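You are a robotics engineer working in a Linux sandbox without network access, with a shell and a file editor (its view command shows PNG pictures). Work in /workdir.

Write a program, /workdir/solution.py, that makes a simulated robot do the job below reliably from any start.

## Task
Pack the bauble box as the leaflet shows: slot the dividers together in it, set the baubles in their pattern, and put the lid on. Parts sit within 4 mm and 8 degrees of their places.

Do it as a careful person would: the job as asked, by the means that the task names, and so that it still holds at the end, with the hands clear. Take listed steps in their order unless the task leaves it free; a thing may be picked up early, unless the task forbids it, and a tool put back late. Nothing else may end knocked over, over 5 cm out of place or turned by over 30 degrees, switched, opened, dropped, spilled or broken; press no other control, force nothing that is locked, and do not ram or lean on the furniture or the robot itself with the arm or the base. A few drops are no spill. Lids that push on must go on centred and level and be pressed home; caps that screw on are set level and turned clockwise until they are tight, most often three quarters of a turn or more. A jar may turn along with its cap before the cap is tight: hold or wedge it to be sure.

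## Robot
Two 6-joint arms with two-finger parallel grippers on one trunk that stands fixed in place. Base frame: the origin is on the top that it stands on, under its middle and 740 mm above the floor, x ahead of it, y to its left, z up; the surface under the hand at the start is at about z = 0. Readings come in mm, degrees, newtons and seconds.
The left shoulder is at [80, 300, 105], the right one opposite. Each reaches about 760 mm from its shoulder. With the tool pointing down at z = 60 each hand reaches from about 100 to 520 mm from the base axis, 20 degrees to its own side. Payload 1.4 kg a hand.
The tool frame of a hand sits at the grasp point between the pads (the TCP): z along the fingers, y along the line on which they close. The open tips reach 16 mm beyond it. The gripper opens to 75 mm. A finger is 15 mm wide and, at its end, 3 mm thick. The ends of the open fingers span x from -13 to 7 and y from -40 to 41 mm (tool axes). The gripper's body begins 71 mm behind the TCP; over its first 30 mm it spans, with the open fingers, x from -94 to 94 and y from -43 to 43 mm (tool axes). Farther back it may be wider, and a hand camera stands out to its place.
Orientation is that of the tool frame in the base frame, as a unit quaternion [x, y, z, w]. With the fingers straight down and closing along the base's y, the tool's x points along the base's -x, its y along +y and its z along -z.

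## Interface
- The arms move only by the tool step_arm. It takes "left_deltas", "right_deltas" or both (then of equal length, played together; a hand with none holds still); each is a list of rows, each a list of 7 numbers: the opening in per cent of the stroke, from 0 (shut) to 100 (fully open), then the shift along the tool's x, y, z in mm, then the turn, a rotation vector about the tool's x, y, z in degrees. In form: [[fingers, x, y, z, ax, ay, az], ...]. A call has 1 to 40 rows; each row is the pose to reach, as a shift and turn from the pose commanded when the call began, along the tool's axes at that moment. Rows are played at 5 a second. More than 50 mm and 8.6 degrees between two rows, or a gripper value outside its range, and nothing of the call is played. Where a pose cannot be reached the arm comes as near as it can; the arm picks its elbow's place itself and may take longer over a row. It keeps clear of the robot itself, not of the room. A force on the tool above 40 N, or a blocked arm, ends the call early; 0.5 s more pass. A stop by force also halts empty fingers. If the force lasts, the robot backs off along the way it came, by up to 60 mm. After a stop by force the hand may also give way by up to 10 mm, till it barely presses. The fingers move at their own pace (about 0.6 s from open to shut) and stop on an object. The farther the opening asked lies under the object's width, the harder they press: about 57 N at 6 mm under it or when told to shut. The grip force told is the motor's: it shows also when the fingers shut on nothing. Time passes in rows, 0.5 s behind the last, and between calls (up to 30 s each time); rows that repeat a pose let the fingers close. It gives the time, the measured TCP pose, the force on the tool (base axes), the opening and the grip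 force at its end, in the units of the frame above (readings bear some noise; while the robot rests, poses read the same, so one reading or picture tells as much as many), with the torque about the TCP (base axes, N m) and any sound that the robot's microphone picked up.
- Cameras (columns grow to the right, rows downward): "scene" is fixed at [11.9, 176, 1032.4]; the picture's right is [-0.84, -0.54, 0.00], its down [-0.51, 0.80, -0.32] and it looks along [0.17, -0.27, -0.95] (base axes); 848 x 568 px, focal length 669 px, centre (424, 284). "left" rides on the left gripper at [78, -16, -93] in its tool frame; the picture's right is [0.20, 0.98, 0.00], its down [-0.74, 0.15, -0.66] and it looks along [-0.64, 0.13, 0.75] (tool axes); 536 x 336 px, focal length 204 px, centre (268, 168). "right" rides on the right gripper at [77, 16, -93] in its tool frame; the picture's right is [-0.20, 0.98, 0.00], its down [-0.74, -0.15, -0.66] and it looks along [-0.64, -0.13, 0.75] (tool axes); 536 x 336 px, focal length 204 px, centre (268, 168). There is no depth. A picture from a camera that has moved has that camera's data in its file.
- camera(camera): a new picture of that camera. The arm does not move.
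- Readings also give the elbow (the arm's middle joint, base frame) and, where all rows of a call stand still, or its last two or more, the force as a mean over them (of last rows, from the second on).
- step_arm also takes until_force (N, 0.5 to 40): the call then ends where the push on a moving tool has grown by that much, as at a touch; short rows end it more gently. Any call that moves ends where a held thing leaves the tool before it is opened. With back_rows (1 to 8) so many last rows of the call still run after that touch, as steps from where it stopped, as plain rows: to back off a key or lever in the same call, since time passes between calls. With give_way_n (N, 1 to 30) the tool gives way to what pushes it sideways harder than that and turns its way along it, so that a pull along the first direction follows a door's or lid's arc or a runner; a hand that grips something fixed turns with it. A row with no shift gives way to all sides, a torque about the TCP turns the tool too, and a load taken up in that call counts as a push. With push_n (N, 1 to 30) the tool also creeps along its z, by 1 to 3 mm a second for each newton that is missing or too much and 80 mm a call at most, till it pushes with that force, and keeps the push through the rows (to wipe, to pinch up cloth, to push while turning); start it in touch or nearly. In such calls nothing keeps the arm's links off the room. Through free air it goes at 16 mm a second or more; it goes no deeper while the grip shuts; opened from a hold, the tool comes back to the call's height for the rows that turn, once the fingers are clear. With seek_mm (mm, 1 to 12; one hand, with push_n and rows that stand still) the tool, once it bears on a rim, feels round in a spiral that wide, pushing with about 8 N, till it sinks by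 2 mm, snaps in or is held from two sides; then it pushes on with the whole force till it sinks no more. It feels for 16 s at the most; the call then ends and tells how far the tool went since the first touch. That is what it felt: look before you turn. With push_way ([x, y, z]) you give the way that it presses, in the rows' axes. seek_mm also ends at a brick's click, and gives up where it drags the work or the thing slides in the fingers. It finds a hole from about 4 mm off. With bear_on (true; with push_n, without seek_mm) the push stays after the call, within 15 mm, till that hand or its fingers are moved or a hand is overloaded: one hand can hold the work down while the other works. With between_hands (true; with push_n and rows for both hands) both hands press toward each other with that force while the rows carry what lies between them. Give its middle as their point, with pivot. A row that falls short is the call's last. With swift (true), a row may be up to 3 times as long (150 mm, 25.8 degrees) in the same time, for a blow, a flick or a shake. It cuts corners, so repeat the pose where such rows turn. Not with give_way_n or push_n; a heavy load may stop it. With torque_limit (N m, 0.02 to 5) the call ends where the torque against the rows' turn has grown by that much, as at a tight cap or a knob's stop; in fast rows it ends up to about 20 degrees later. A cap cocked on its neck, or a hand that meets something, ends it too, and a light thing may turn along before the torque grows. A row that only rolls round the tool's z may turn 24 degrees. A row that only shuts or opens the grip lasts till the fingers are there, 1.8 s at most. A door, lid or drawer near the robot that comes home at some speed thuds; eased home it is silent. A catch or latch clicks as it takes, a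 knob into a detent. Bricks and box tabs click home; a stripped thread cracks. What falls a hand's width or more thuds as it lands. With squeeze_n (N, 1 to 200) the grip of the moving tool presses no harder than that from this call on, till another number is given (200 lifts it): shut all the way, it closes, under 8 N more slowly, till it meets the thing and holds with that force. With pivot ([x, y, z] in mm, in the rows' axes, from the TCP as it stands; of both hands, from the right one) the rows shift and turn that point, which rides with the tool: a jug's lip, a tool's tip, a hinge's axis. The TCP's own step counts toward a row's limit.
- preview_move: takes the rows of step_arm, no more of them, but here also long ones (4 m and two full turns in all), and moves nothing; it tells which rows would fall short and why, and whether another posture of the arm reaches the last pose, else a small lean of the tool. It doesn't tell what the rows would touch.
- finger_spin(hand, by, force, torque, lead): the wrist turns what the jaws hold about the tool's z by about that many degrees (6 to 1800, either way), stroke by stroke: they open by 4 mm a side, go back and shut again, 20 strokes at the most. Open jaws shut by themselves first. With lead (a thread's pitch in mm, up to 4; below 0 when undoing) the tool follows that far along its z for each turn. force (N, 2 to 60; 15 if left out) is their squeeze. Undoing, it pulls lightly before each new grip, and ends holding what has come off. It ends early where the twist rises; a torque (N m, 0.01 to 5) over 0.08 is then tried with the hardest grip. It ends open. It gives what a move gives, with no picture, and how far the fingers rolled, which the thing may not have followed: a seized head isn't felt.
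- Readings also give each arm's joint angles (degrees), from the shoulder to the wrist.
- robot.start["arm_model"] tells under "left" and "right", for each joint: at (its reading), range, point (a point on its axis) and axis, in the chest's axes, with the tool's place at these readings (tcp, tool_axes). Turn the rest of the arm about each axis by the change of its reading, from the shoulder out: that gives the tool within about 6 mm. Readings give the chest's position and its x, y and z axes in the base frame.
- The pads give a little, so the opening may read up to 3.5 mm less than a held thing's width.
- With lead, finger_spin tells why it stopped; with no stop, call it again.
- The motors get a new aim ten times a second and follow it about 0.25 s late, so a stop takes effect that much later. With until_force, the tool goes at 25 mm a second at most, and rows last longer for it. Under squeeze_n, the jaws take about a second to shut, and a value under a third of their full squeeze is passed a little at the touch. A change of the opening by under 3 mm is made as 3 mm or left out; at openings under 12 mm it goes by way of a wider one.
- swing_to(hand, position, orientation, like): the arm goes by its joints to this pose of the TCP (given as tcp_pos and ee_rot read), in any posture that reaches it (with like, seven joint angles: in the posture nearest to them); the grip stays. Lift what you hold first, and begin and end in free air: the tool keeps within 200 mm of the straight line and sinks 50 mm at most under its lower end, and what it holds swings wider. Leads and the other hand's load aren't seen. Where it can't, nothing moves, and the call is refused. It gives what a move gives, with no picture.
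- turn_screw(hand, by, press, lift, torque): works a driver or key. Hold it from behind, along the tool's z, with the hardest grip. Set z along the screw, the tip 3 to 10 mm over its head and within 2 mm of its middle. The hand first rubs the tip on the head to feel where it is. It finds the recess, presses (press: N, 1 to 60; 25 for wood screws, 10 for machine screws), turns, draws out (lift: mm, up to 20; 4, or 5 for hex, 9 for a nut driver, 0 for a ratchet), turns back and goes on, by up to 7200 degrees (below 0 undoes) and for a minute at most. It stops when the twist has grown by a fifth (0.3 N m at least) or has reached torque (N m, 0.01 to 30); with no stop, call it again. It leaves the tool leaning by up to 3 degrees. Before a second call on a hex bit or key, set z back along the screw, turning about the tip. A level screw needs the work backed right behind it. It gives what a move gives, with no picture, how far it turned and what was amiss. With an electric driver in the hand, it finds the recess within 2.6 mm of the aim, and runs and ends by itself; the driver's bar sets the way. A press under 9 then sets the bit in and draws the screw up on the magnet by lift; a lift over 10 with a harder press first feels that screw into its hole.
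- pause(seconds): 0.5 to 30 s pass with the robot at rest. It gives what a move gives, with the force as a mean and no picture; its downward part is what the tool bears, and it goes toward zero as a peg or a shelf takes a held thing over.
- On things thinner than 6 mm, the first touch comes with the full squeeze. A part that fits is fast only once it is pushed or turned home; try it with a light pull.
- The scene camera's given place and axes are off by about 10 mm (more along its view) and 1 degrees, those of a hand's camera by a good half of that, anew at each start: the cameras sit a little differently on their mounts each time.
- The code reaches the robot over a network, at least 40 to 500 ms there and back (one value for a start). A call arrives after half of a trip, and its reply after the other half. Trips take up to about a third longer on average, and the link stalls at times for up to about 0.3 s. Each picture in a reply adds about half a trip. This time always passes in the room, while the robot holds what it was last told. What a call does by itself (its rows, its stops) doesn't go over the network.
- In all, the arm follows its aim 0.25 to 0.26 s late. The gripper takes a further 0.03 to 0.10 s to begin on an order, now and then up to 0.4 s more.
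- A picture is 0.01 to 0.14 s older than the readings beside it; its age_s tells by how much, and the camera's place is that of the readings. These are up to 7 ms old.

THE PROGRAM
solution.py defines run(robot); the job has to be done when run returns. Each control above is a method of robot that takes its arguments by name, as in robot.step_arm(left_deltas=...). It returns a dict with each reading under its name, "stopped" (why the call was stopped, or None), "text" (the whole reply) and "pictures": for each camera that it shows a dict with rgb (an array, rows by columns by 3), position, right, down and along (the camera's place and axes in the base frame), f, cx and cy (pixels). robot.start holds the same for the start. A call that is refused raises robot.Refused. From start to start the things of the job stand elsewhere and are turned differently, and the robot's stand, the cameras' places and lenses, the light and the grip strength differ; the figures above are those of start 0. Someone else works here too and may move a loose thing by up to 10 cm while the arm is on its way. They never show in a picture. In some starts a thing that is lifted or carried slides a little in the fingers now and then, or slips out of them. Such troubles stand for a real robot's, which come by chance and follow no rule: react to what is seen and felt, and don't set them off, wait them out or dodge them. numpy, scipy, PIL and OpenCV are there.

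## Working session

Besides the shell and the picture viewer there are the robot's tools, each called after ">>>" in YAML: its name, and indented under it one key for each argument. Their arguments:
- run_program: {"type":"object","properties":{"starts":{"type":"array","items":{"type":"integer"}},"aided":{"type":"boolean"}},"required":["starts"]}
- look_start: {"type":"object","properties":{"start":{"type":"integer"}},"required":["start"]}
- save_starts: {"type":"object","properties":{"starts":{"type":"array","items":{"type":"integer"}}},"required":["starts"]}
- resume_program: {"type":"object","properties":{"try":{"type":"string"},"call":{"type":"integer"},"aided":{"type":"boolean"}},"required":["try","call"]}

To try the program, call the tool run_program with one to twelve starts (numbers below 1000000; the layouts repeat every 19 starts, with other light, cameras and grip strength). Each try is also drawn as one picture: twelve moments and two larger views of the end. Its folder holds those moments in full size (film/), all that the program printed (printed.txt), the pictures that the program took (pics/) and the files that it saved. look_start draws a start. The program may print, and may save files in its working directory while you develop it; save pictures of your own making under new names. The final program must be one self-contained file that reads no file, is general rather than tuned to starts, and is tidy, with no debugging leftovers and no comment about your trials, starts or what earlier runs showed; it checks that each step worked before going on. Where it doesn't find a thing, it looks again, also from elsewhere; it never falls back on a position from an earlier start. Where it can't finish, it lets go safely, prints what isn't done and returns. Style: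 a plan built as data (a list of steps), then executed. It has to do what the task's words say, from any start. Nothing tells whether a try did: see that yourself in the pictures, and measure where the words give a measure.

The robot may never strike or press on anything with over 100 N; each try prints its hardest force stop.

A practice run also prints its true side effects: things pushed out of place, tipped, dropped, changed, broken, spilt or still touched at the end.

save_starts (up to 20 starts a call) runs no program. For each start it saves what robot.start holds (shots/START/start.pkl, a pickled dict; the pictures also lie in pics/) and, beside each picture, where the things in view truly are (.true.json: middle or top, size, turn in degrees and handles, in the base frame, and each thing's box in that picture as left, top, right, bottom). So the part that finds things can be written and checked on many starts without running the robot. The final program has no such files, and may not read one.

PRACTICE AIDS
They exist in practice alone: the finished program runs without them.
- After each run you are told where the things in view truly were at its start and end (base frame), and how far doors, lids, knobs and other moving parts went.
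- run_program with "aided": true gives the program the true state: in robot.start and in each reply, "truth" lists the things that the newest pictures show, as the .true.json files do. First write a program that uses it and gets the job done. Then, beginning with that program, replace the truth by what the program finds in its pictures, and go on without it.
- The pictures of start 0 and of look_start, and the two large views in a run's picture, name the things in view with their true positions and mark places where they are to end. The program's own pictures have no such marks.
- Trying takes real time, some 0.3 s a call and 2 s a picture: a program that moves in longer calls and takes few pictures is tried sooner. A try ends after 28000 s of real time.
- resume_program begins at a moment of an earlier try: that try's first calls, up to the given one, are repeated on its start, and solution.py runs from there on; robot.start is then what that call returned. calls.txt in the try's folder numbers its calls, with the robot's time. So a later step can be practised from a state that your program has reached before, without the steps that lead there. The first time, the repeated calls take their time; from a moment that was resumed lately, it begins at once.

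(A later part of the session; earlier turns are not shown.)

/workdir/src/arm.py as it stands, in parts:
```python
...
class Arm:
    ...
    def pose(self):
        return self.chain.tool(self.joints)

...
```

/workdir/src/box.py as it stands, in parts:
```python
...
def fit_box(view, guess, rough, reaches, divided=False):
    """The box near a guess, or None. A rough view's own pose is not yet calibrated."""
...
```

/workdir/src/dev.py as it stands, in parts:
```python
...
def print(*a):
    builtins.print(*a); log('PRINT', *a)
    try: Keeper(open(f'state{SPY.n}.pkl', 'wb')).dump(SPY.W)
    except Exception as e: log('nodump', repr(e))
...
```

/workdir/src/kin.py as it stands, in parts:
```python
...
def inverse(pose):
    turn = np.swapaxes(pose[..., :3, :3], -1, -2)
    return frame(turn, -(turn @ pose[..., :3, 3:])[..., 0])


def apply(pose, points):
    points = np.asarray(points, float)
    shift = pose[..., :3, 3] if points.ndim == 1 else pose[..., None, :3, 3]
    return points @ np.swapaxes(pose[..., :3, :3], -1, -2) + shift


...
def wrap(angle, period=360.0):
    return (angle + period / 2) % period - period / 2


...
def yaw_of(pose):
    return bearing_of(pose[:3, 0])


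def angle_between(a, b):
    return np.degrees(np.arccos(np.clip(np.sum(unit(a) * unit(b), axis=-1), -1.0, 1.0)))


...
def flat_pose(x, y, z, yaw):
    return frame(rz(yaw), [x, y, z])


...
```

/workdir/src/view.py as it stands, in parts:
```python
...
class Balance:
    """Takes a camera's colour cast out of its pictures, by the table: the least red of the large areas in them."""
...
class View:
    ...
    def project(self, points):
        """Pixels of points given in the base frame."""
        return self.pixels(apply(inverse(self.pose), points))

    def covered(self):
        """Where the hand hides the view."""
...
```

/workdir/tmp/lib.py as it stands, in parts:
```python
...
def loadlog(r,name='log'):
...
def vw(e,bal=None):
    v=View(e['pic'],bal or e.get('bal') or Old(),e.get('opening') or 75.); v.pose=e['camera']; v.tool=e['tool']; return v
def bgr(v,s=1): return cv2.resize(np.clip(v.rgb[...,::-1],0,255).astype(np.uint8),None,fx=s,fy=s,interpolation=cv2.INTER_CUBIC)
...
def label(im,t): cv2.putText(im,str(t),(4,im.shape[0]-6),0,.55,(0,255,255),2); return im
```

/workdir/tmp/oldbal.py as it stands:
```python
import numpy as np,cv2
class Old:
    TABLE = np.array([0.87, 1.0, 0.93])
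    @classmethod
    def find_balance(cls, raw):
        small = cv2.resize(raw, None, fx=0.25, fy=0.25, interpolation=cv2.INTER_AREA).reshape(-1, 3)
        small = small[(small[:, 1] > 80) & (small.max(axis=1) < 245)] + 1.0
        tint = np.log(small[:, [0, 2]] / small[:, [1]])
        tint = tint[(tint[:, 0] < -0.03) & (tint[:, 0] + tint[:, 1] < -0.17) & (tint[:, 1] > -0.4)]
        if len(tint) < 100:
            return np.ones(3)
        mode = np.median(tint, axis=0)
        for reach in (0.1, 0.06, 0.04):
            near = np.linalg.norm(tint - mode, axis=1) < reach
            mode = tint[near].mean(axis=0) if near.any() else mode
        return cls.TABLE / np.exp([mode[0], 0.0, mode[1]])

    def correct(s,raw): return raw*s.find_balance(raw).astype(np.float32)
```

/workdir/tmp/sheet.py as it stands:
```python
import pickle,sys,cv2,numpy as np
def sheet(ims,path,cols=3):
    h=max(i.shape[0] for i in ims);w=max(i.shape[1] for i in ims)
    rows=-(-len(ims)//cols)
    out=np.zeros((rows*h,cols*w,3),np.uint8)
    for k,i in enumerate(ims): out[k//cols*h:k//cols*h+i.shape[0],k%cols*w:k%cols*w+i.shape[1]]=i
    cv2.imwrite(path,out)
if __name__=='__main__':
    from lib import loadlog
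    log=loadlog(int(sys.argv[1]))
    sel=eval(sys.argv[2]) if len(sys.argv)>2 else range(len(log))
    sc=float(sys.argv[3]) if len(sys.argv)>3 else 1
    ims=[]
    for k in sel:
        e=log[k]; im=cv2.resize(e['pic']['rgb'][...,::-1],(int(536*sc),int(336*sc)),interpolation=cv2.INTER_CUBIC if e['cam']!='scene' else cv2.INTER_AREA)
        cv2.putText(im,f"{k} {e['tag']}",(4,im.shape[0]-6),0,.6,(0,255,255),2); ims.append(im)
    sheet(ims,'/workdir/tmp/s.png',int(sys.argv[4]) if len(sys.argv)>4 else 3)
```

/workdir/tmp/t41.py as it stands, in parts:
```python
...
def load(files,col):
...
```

```bash
cd /workdir; cat src/bauble.py; cd tmp; cat > t108.py <<'E'
from lib import *
L=loadlog(4303); ims=[]
for k in (75,76,96,97,98,99,100,101,102,103,104,64):
    e=L[k]; v=vw(e)
    T=[t for t in e['truth'] if t['name'].endswith('bauble')]
    c=v.pose[:3,3]; t=min(T,key=lambda t:np.linalg.norm(np.array(t['centre'][:2])-c[:2]))
    p=v.project(np.array(t['centre'],float)); x,y=np.clip(p.astype(int),[55,55],[480,280])
    im=bgr(v,4)[4*(y-55):4*(y+55),4*(x-55):4*(x+55)]
    ims.append(label(im.copy(),f"{k} {t['tilt']}"))
sheet(ims,'s.png',4)
E
python3 t108.py
```

```text
# Seeing the baubles.

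BALL, CAP_MIDDLE, CAP_RIMS = 18.0, 21.5, ((23.5, 4.5, 2.4), (18.0, 5.0, 1.6))
ON_TABLE, IN_DIMPLE, IN_BOX = 18.0, 30.0, 22.0
LOOKS = {"silver": 18.8, "gold": 18.5, "red": 18.3}


class Sphere:
    """A ball's outline fitted in a picture; its distance comes from the outline's size.

    A silver ball mirrors the ground at its rim, so faint, sharp edges of the expected size count for it.
    """

    def __init__(self, view, guess, colour, reach=0.4, hidden=None):
        self.view, self.colour, self.mirror, radius = view, colour, colour == "silver", LOOKS[colour]
        seen = apply(inverse(view.pose), guess)
        way, size = unit(seen), radius / np.sqrt(max(seen @ seen - radius ** 2, 1.0))
        ring = rz(np.arange(0.0, 360.0, 6.0))[:, :2, 0]
        for span in (reach, 0.12):
            axes = turn_onto(way)
            pixel = way[2] ** 1.5 / (view.f * size)
            span = max(span, 2.5 * pixel)
            steps = np.linspace(1 - span, 1 + span, 2 * int(span / max(0.5 * pixel, 0.012)) + 1)
            strength, sight = self.edges(axes, size, ring, steps, pixel)
            if hidden is not None:
                sight = sight & ~hidden(guess + (radius + 0.5) * ring @ (view.pose[:3, :3] @ axes).T[:2])
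                strength = strength * sight[:, None]
            shift, grown, on_edge = self.circle(strength, ring, steps, span, pixel)
            way, size = unit(axes @ np.r_[size * shift, 1.0]), size * grown
        self.sight, self.support = sight.mean(), on_edge.sum() / max(sight.sum(), 1)
        self.ray, distance = view.pose[:3, :3] @ way, radius * np.sqrt(1 + size ** -2.0)
        self.doubt = distance * np.hypot(0.25 * pixel, 0.006) / max(self.sight * self.support, 0.1)
        self.centre = self.free = view.pose[:3, 3] + distance * self.ray
        inner = np.multiply.outer([0.15, 0.3, 0.45, 0.6, 0.75], size * ring)
        pixels = view.pixels(np.dstack([inner, np.ones(inner.shape[:2])]) @ turn_onto(way).T)
        clear, light = view.clear(pixels), sample(view.soft, pixels).min(axis=2)
        self.filled = (sample(view.shade(colour), pixels) * clear)[2::2].sum() / max(clear[2::2].sum(), 30)
        self.filled += 0.12 * self.mirror
        self.dull = self.mirror and (light * clear).max() < 1.22 * max(np.median(light), 0.76 * view.level)

    def edges(self, axes, size, ring, steps, pixel):
        """Strength of the outline along each spoke, and which spokes are in sight."""
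        def spots(radii):
            flat = size * ring[:, None, :] * radii[None, :, None]
            return self.view.pixels(np.concatenate([flat, np.ones_like(flat[..., :1])], axis=2) @ axes.T)

        view, inner, outer = self.view, spots(steps - 0.8 * pixel), spots(steps + 0.8 * pixel)
        change = (sample(view.soft, outer) - sample(view.soft, inner)) / view.level
        shade = view.shade(self.colour)
        within, beyond = sample(shade, spots(steps - 2.5 * pixel)), sample(shade, spots(steps + 2.5 * pixel))
        if self.mirror:
            slow = median_filter(change, (1, 2 * int(3.0 * pixel / (steps[1] - steps[0])) + 1, 1), mode="mirror")
            change = uniform_filter1d(change - 0.75 * slow, 3, axis=0, mode="wrap")
            strength = 4.0 * np.linalg.norm(change, axis=2) * (1.0 - 0.7 * beyond)
        else:
            strength = np.linalg.norm(change - 0.7 * change.mean(axis=2, keepdims=True), axis=2)
            strength *= (1.0 + within - beyond) * (0.3 + 0.7 * np.minimum(2 * within, 1.0))
        sight = view.clear(outer)
        return strength * sight, sight[:, len(steps) // 2]

    def circle(self, strength, ring, steps, span, pixel):
        """The circle that runs along most edges: its shift and size, and the spokes that bear it out."""
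        index, pitch = np.arange(len(ring)), steps[1] - steps[0]
        shifts, sizes = (17, np.linspace(-0.1, 0.1, 3)) if self.mirror else (11, np.linspace(-0.4, 0.4, 7))
        tries = span * grid(*[np.linspace(-0.75, 0.75, shifts)] * 2, sizes).T
        basis = np.c_[ring, np.ones(len(ring))]
        width = 2 * int(0.075 * span / pitch) + 1
        votes = cv2.dilate(np.minimum(strength, 0.2).astype(np.float32), np.ones((1, width), np.uint8))
        spots = np.rint((tries @ basis.T + span) / pitch).astype(int)
        total = (votes[index, np.clip(spots, 0, len(steps) - 1)] * (spots >= 0) * (spots < len(steps))).sum(axis=1)
        best = tries[np.argmax(total * (1 - 0.1 * np.sum(tries ** 2, axis=1) / span ** 2))]
        for window in (max(0.2 * span, 1.5 * pixel), 1.5 * pixel, 1.2 * pixel):
            near = np.abs(steps - 1 - (basis @ best)[:, None]) <= window + pitch
            peak = np.clip(np.argmax(strength * near, axis=1), 1, len(steps) - 2)
            before, top, after = (strength[index, peak + k] for k in (-1, 0, 1))
            found = steps[peak] - 1 + 0.5 * pitch * np.clip((after - before) / (2 * top - before - after + 1e-6), -1, 1)
            good = (top > 0.04) & (top >= before) & (top >= after)
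            for _ in range(3):
                weight = good * np.minimum(top, 0.2) / (1 + ((found - basis @ best) / (0.5 * window)) ** 2) ** 2
                best = best + np.linalg.solve(basis.T @ (basis * weight[:, None]) + 0.01 * np.eye(3),
                                              basis.T @ (weight * (found - basis @ best)))
        return best[:2], 1 + best[2], good & (np.abs(found - basis @ best) < max(0.7 * pixel, 0.025))

    def at_height(self, z, doubt=1.0):
        """Its centre, with the distance weighed against a known height."""
        along = (z - self.free[2]) / min(self.ray[2], -0.05)
        return self.free + self.ray * along * self.doubt ** 2 / (self.doubt ** 2 + (doubt / self.ray[2]) ** 2)

    def sound(self, low=ON_TABLE, high=IN_DIMPLE):
        """Whether this looks like a bauble that rests between these heights."""
        slack = 4.0 + 3.0 * self.doubt * abs(self.ray[2])
        return (self.sight > 0.45 and self.support > 0.55 and self.filled > 0.5 and self.doubt < 25.0
                and low - slack < self.free[2] < high + slack)


def find_spheres(view, colour, allowed=None):
    """All baubles of a colour in a picture, within the allowed cells of the map."""
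    laid, sight = view.from_above(view.shade(colour), 24.0)
    distance = CELL * np.hypot(*np.meshgrid(*[np.arange(-12, 13)] * 2))
    disc, ring = np.float32(distance < 15), np.float32(np.abs(distance - 31) < 4)
    score = cv2.filter2D(laid, -1, disc / disc.sum() - 0.7 * ring / ring.sum())
    score, found = score if allowed is None else score * allowed, []
    for _ in range(16):
        cell = np.unravel_index(np.argmax(score), score.shape)
        if score[cell] < 0.38:
            break
        score[np.linalg.norm(MAP - MAP[cell], axis=2) < 22] = 0.0
        sphere = Sphere(view, np.r_[MAP[cell], 24.0], colour)
        if sphere.sound() and not sphere.dull and all(angle_between(sphere.ray, other.ray) > 1.5 for other in found):
            found.append(sphere)
    return found


def cap_axes(count=6000):
    """Evenly spread ways that the cap of a resting bauble can point."""
    z = np.linspace(1.0, -0.58, count)
    return rz(137.508 * np.arange(count))[:, :, 0] * np.sqrt(1 - z ** 2)[:, None] + z[:, None] * UP


CAP_AXES = cap_axes()


def blurred(image, width):
    return cv2.GaussianBlur(np.float32(image), (0, 0), width)


def fine_detail(light, where):
    """How much sharp detail that runs in no one direction lies around each pixel; highlights and edges have little."""
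    sharp = blurred(light, 1.0)
    for _ in range(2):
        sharp = sharp - blurred(sharp, 1.7)
    down, right = np.gradient(sharp)
    mean, directed = blurred((down ** 2 + right ** 2) * where, 5.0), (down + 1j * right) ** 2 * where
    return np.sqrt(np.maximum(mean - 1.1 * np.hypot(blurred(directed.real, 5.0), blurred(directed.imag, 5.0)), 0.0))


def cap_evidence(sphere, reach, boxed):
    """How much the picture speaks for a cap at each of CAP_AXES: by its colour or detail, and by its two rims."""
    view, seen = sphere.view, apply(inverse(sphere.view.pose), sphere.centre)
    distance, axes = np.linalg.norm(seen), turn_onto(seen)
    spots = np.stack(np.meshgrid(*[np.arange(-34.0, 34.1, 0.5)] * 2), axis=2)
    pixels = view.pixels(np.dstack([spots, np.full(spots.shape[:2], distance)]) @ axes.T)
    radii = np.linalg.norm(spots, axis=2)
    sight = cv2.erode(np.float32(view.clear(pixels)), np.ones((7, 7), np.uint8)) * (radii < reach)
    beyond = radii - LOOKS[sphere.colour]
    yellow, warm = -sample(view.blue, pixels), sample(view.warm, pixels)
    light, golden = np.log(sample(view.grey, pixels) + 20.0), ramp(-warm, -0.8, -0.55) * ramp(warm, -0.2, -0.05)
    if sphere.colour == "gold":
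        detail = fine_detail(light, sight * ramp(yellow, 0.25, 0.45) * golden)
        front = 1.3 * (detail / max(detail[beyond < 7.0].max(), 0.007)) ** 2 - 0.3 * blurred(sight, 6.0)
        back = front * ramp(beyond, -3.0, 1.0)
    else:
        inner = ramp(yellow, *((0.15, 0.35) if sphere.colour == "red" or boxed else (0.25, 0.5))) * golden
        ground = np.percentile(yellow[np.abs(beyond - 10.0) < 3.0], 70)
        outer = ramp(yellow - max(ground, 0.1), 0.1, 0.35) * golden * (beyond > 1.0)
        lone = 1.0 - ramp(cv2.filter2D(np.float32(outer * (beyond > 9.5)), -1, disc(24)), 0.03, 0.12)
        outer = (1.6 * outer * lone - 0.15 * (beyond > 1.0)) * sight
        front, back = (cv2.filter2D(np.float32(part), -1, disc(12))
                       for part in (outer + (1.7 * inner - 0.6) * sight * (beyond <= 1.0), outer))

    def at(image, points):
        return sample(np.float32(image), (points[..., :2] * distance / (distance + points[..., 2:]) + 34.0) * 2.0)

    ways = CAP_AXES @ view.pose[:3, :3] @ axes
    facing = ramp(-ways[:, 2], -0.25, 0.15)
    evidence = facing * at(front, CAP_MIDDLE * ways) + (1.0 - facing) * at(back, CAP_MIDDLE * ways)
    across = unit(np.cross(ways, [0.0, 1.0, 0.001]))
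    ring = rz(np.arange(0.0, 360.0, 18.0))[:, :2, 0] @ np.stack([across, np.cross(ways, across)], axis=1)
    along = np.exp(2j * np.angle(np.cross(ways[:, None], ring) @ [1, 1j, 0]))
    down, right = np.gradient(blurred(light, 0.7) - blurred(light, 3.0))
    runs = (down - 1j * right) ** 2 / (down ** 2 + right ** 2 + 0.02 ** 2) * sight
    rims = sum(weight * at(blurred(part(runs), 0.8), height * ways[:, None] + radius * ring) * part(along)
               for height, radius, weight in CAP_RIMS for part in (np.real, np.imag)).mean(axis=1)
    return evidence + rims * ramp(-ways[:, 2], 0.3, 0.6) * ramp(evidence, 0.0, 0.4)


def disc(radius):
    shape = cv2.getStructuringElement(cv2.MORPH_ELLIPSE, (2 * radius + 1,) * 2).astype(np.float32)
    return shape / shape.sum()


def best_axis(evidence):
    top = evidence.max()
    near = CAP_AXES @ CAP_AXES[np.argmax(evidence)] > 0.9
    return unit(np.maximum(evidence - top + 0.1 * max(top, 0.1), 0.0) * near @ CAP_AXES)


DIMPLE = 14.0


def empty_dimple(view, guess):
    """The centre of a bauble in the dimple near the guess, if that is seen and is empty; else None."""
    spots = guess[:2] + np.stack(np.meshgrid(*[np.arange(-30.0, 31.0)] * 2, indexing="ij"), axis=2)
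    pixels = view.project(np.dstack([spots, np.full(spots.shape[:2], BOARD_TOP)]))
    light = cv2.GaussianBlur(np.log(sample(view.grey, pixels) + 20.0), (0, 0), 0.8)
    wood = np.float32(sample(view.shade("wood"), pixels) * view.clear(pixels))
    slope = np.gradient(light)[0] + 1j * np.gradient(light)[1]
    doubled = slope ** 2 / (np.abs(slope) ** 2 + 0.012 ** 2)
    offsets = np.arange(-17, 18)[:, None] + 1j * np.arange(-17, 18)
    ring = np.maximum(1.0 - np.abs(np.abs(offsets) - DIMPLE) / 1.8, 0.0)
    ring = ring / ring.sum() * np.exp(2j * np.angle(offsets))
    score = sum(cv2.filter2D(np.float32(part(doubled)), -1, np.float32(part(ring))) for part in (np.real, np.imag))
    score *= (cv2.filter2D(wood, -1, disc(17)) > 0.8) & (np.linalg.norm(spots - guess[:2], axis=2) < 9)
    return np.r_[spots[score == score.max()][0], IN_DIMPLE] if score.max() > 0.22 else None


def occupant(view, centre, hidden):
    """The colour of the bauble in a cell of the box, if the picture shows one there."""
    pixels = view.project(centre + grid(range(-9, 10, 2), range(-9, 10, 2), (0,)).T)
    sight = view.clear(pixels) & ~hidden(view.on_plane(pixels, BOX_FLOOR + 0.5))
    if sight.mean() < 0.8:
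        return None
    for colour in ("red", "gold"):
        if sample(view.shade(colour), pixels)[sight].mean() > 0.5:
            return colour
    steep = angle_between(view.pose[:3, 3] - centre, UP) < 22.0
    return "silver" if steep and np.log(sample(view.top, pixels)[sight] + 10.0).std() > 0.22 else None
```

View /workdir/tmp/s.png

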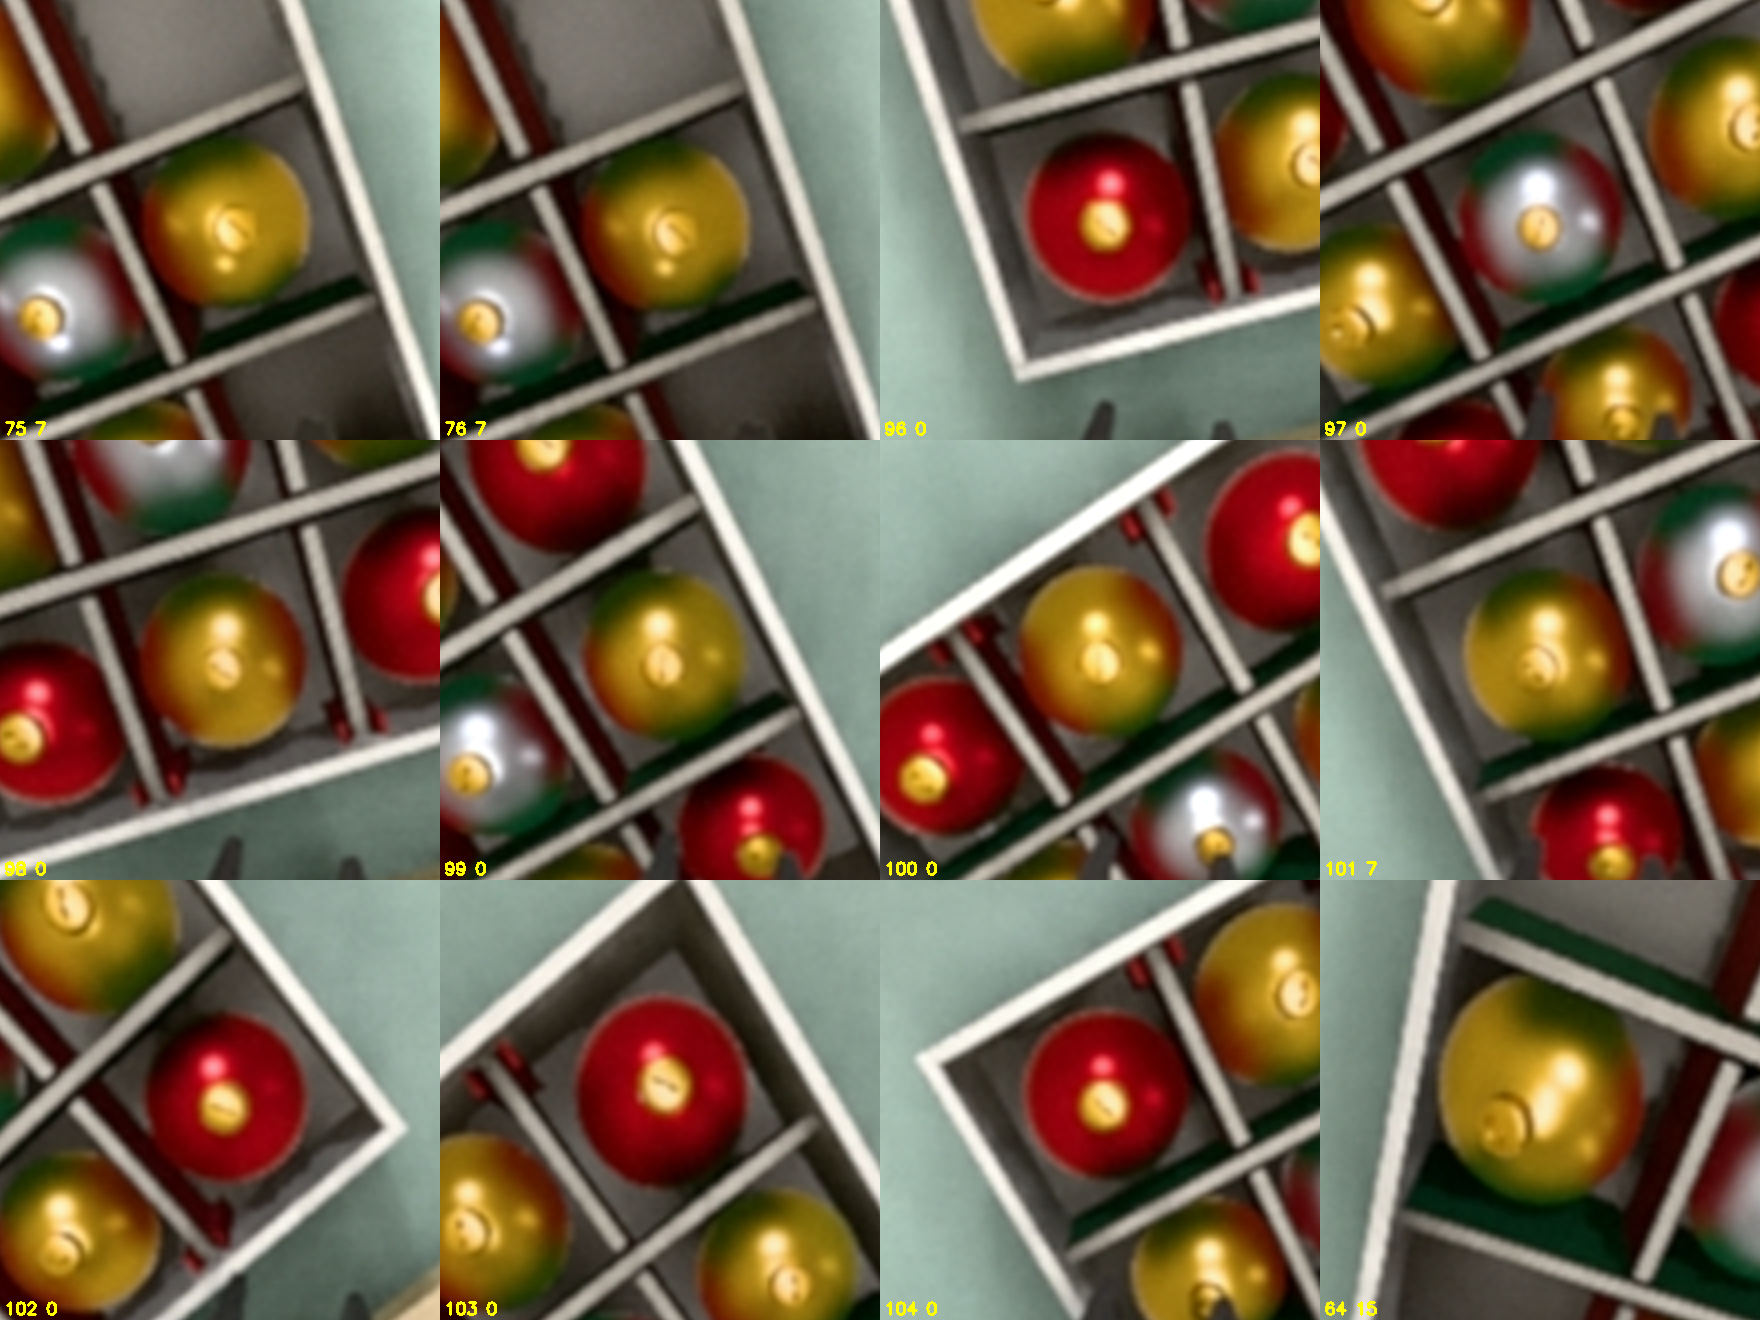

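```bash
cd /workdir/tmp; ls ../runs | grep _l | tr '\n' ' '; cat > t109.py <<'E'
from lib import *
import multiprocessing as mp
def one(d):
    f=open(d+'/log.pkl','rb'); L=[]
    try:
        while True: L.append(pickle.load(f))
    except Exception: pass
    B={c:Balance() for c in ('left','right','scene')}; out=[]
    for e in L:
        if e['cam']=='scene' or not e['truth']: continue
        use=not e['held'] and e['box'] is not None and any(w in e['tag'] for w in ('sits','inspect','pick','roll_back'))
        if not use:
            if 'calib' in e['tag']: vw(e,B[e['cam']])
            continue
        bx=[t for t in e['truth'] if t['name']=='bauble box']
        if not bx: continue
        yaw=yaw_of(e['box']); box=flat_pose(*bx[0]['centre'][:2],0,yaw+wrap(bx[0]['yaw']-yaw,90))
        lid=[t for t in e['truth'] if 'lid' in t['name'] and t['centre'][2]>50]
        T=[t for t in e['truth'] if t['name'].endswith('bauble') and np.abs(apply(inverse(box),t['centre'])[:2]).max()<69]
        c=e['camera'][:3,3]
        T=[t for t in T if angle_between(c-t['centre'],UP)<20]
        if not T or lid: continue
        v=vw(e,B[e['cam']])
        fit=fit_box(v,e['box'],False,(10,5,3,2),True) or fit_box(v,e['box'],False,(10,5,3,2))
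        if fit is None: continue
        v.covered(); v.maps={'covered':v.maps['covered']}
        t=min(T,key=lambda t:angle_between(c-t['centre'],UP))
        p=apply(inverse(box),t['centre']); cell=np.r_[np.round(p[:2]/47)*47,22]
        out.append(dict(run=d[14:],call=e['call'],tag=e['tag'],pic=e['pic'],tints=B[e['cam']].tints[::max(len(B[e['cam']].tints)//3000,1)],camera=e['camera'],tool=e['tool'],opening=e['opening'],box=fit.place,cell=cell,off=p-cell,tilt=t['tilt'],colour=t['name'].split()[0]))
    keep=[o for k,o in enumerate(out) if k%3==0 or o['tilt']>2 or np.linalg.norm(o['off'][:2])>2.5]
    return keep
if __name__=='__main__':
    D=[d for d in sorted(glob.glob('/workdir/runs/0[234]*_start*')) if os.path.exists(d+'/log.pkl') and int(d[14:17])>=22]
    with mp.Pool(2) as P: A=sum(P.map(one,D),[])
    pickle.dump(A,open('cells.pkl','wb')); print(len(A), sum(a['tilt']>2 for a in A))
E
OMP_NUM_THREADS=1 OPENBLAS_NUM_THREADS=1 timeout 570 python3 t109.py; ls -la cells.pkl; df -h /workdir | tail -1
```

```text
2102_l 2103_l 2104_l 2105_l 2106_l 2107_l 2109_l 2111_l 2219_l 2220_l 2225_l 2227_l 2229_l 2231_l 2232_l 2233_l 2234_l 2235_l 2236_l 2237_l 2320_l 2420_l 2520_l 2738_l 2739_l 2740_l 2741_l 2742_l 2743_l 2744_l 2745_l 2746_l 2747_l 2748_l 2749_l 2950_l 2951_l 2952_l 2953_l 2954_l 2955_l 2956_l 2961_l 2963_l 2964_l 2968_l 2973_l 3511_l 3518_l 3522_l 3526_l 3528_l 3531_l 3537_l 3547_l 3551_l 3568_l 3582_l 3596_l 4300_l 4301_l 4302_l 4303_l 4304_l 4305_l 4306_l 4307_l 4308_l 4309_l 4310_l 4311_l 527 79
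-rw-r--r-- 1 agent agent 313521958 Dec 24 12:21 cells.pkl
/dev/vda        252G   13G   69G  16% /
```

```bash
cd /workdir; wc -l src/*.py; cat build.sh
```

```text
   250 src/arm.py
   219 src/bauble.py
    90 src/box.py
   127 src/calib.py
   131 src/dev.py
    60 src/divider.py
    41 src/exp.py
   131 src/fit.py
   225 src/hands.py
   213 src/job.py
   177 src/kin.py
    37 src/lid.py
    41 src/plan.py
    23 src/probe.py
    27 src/rel.py
    50 src/solids.py
   346 src/things.py
    29 src/tips.py
   133 src/view.py
   339 src/world.py
  2689 total
#!/bin/bash
# usage: build.sh [extra files...]
cd /workdir/src; cat $(cat ORDER) > /workdir/solution.py; cd /workdir
for f in "$@"; do cat $f >> solution.py; done
python3 -m py_compile solution.py && wc -l solution.py
```

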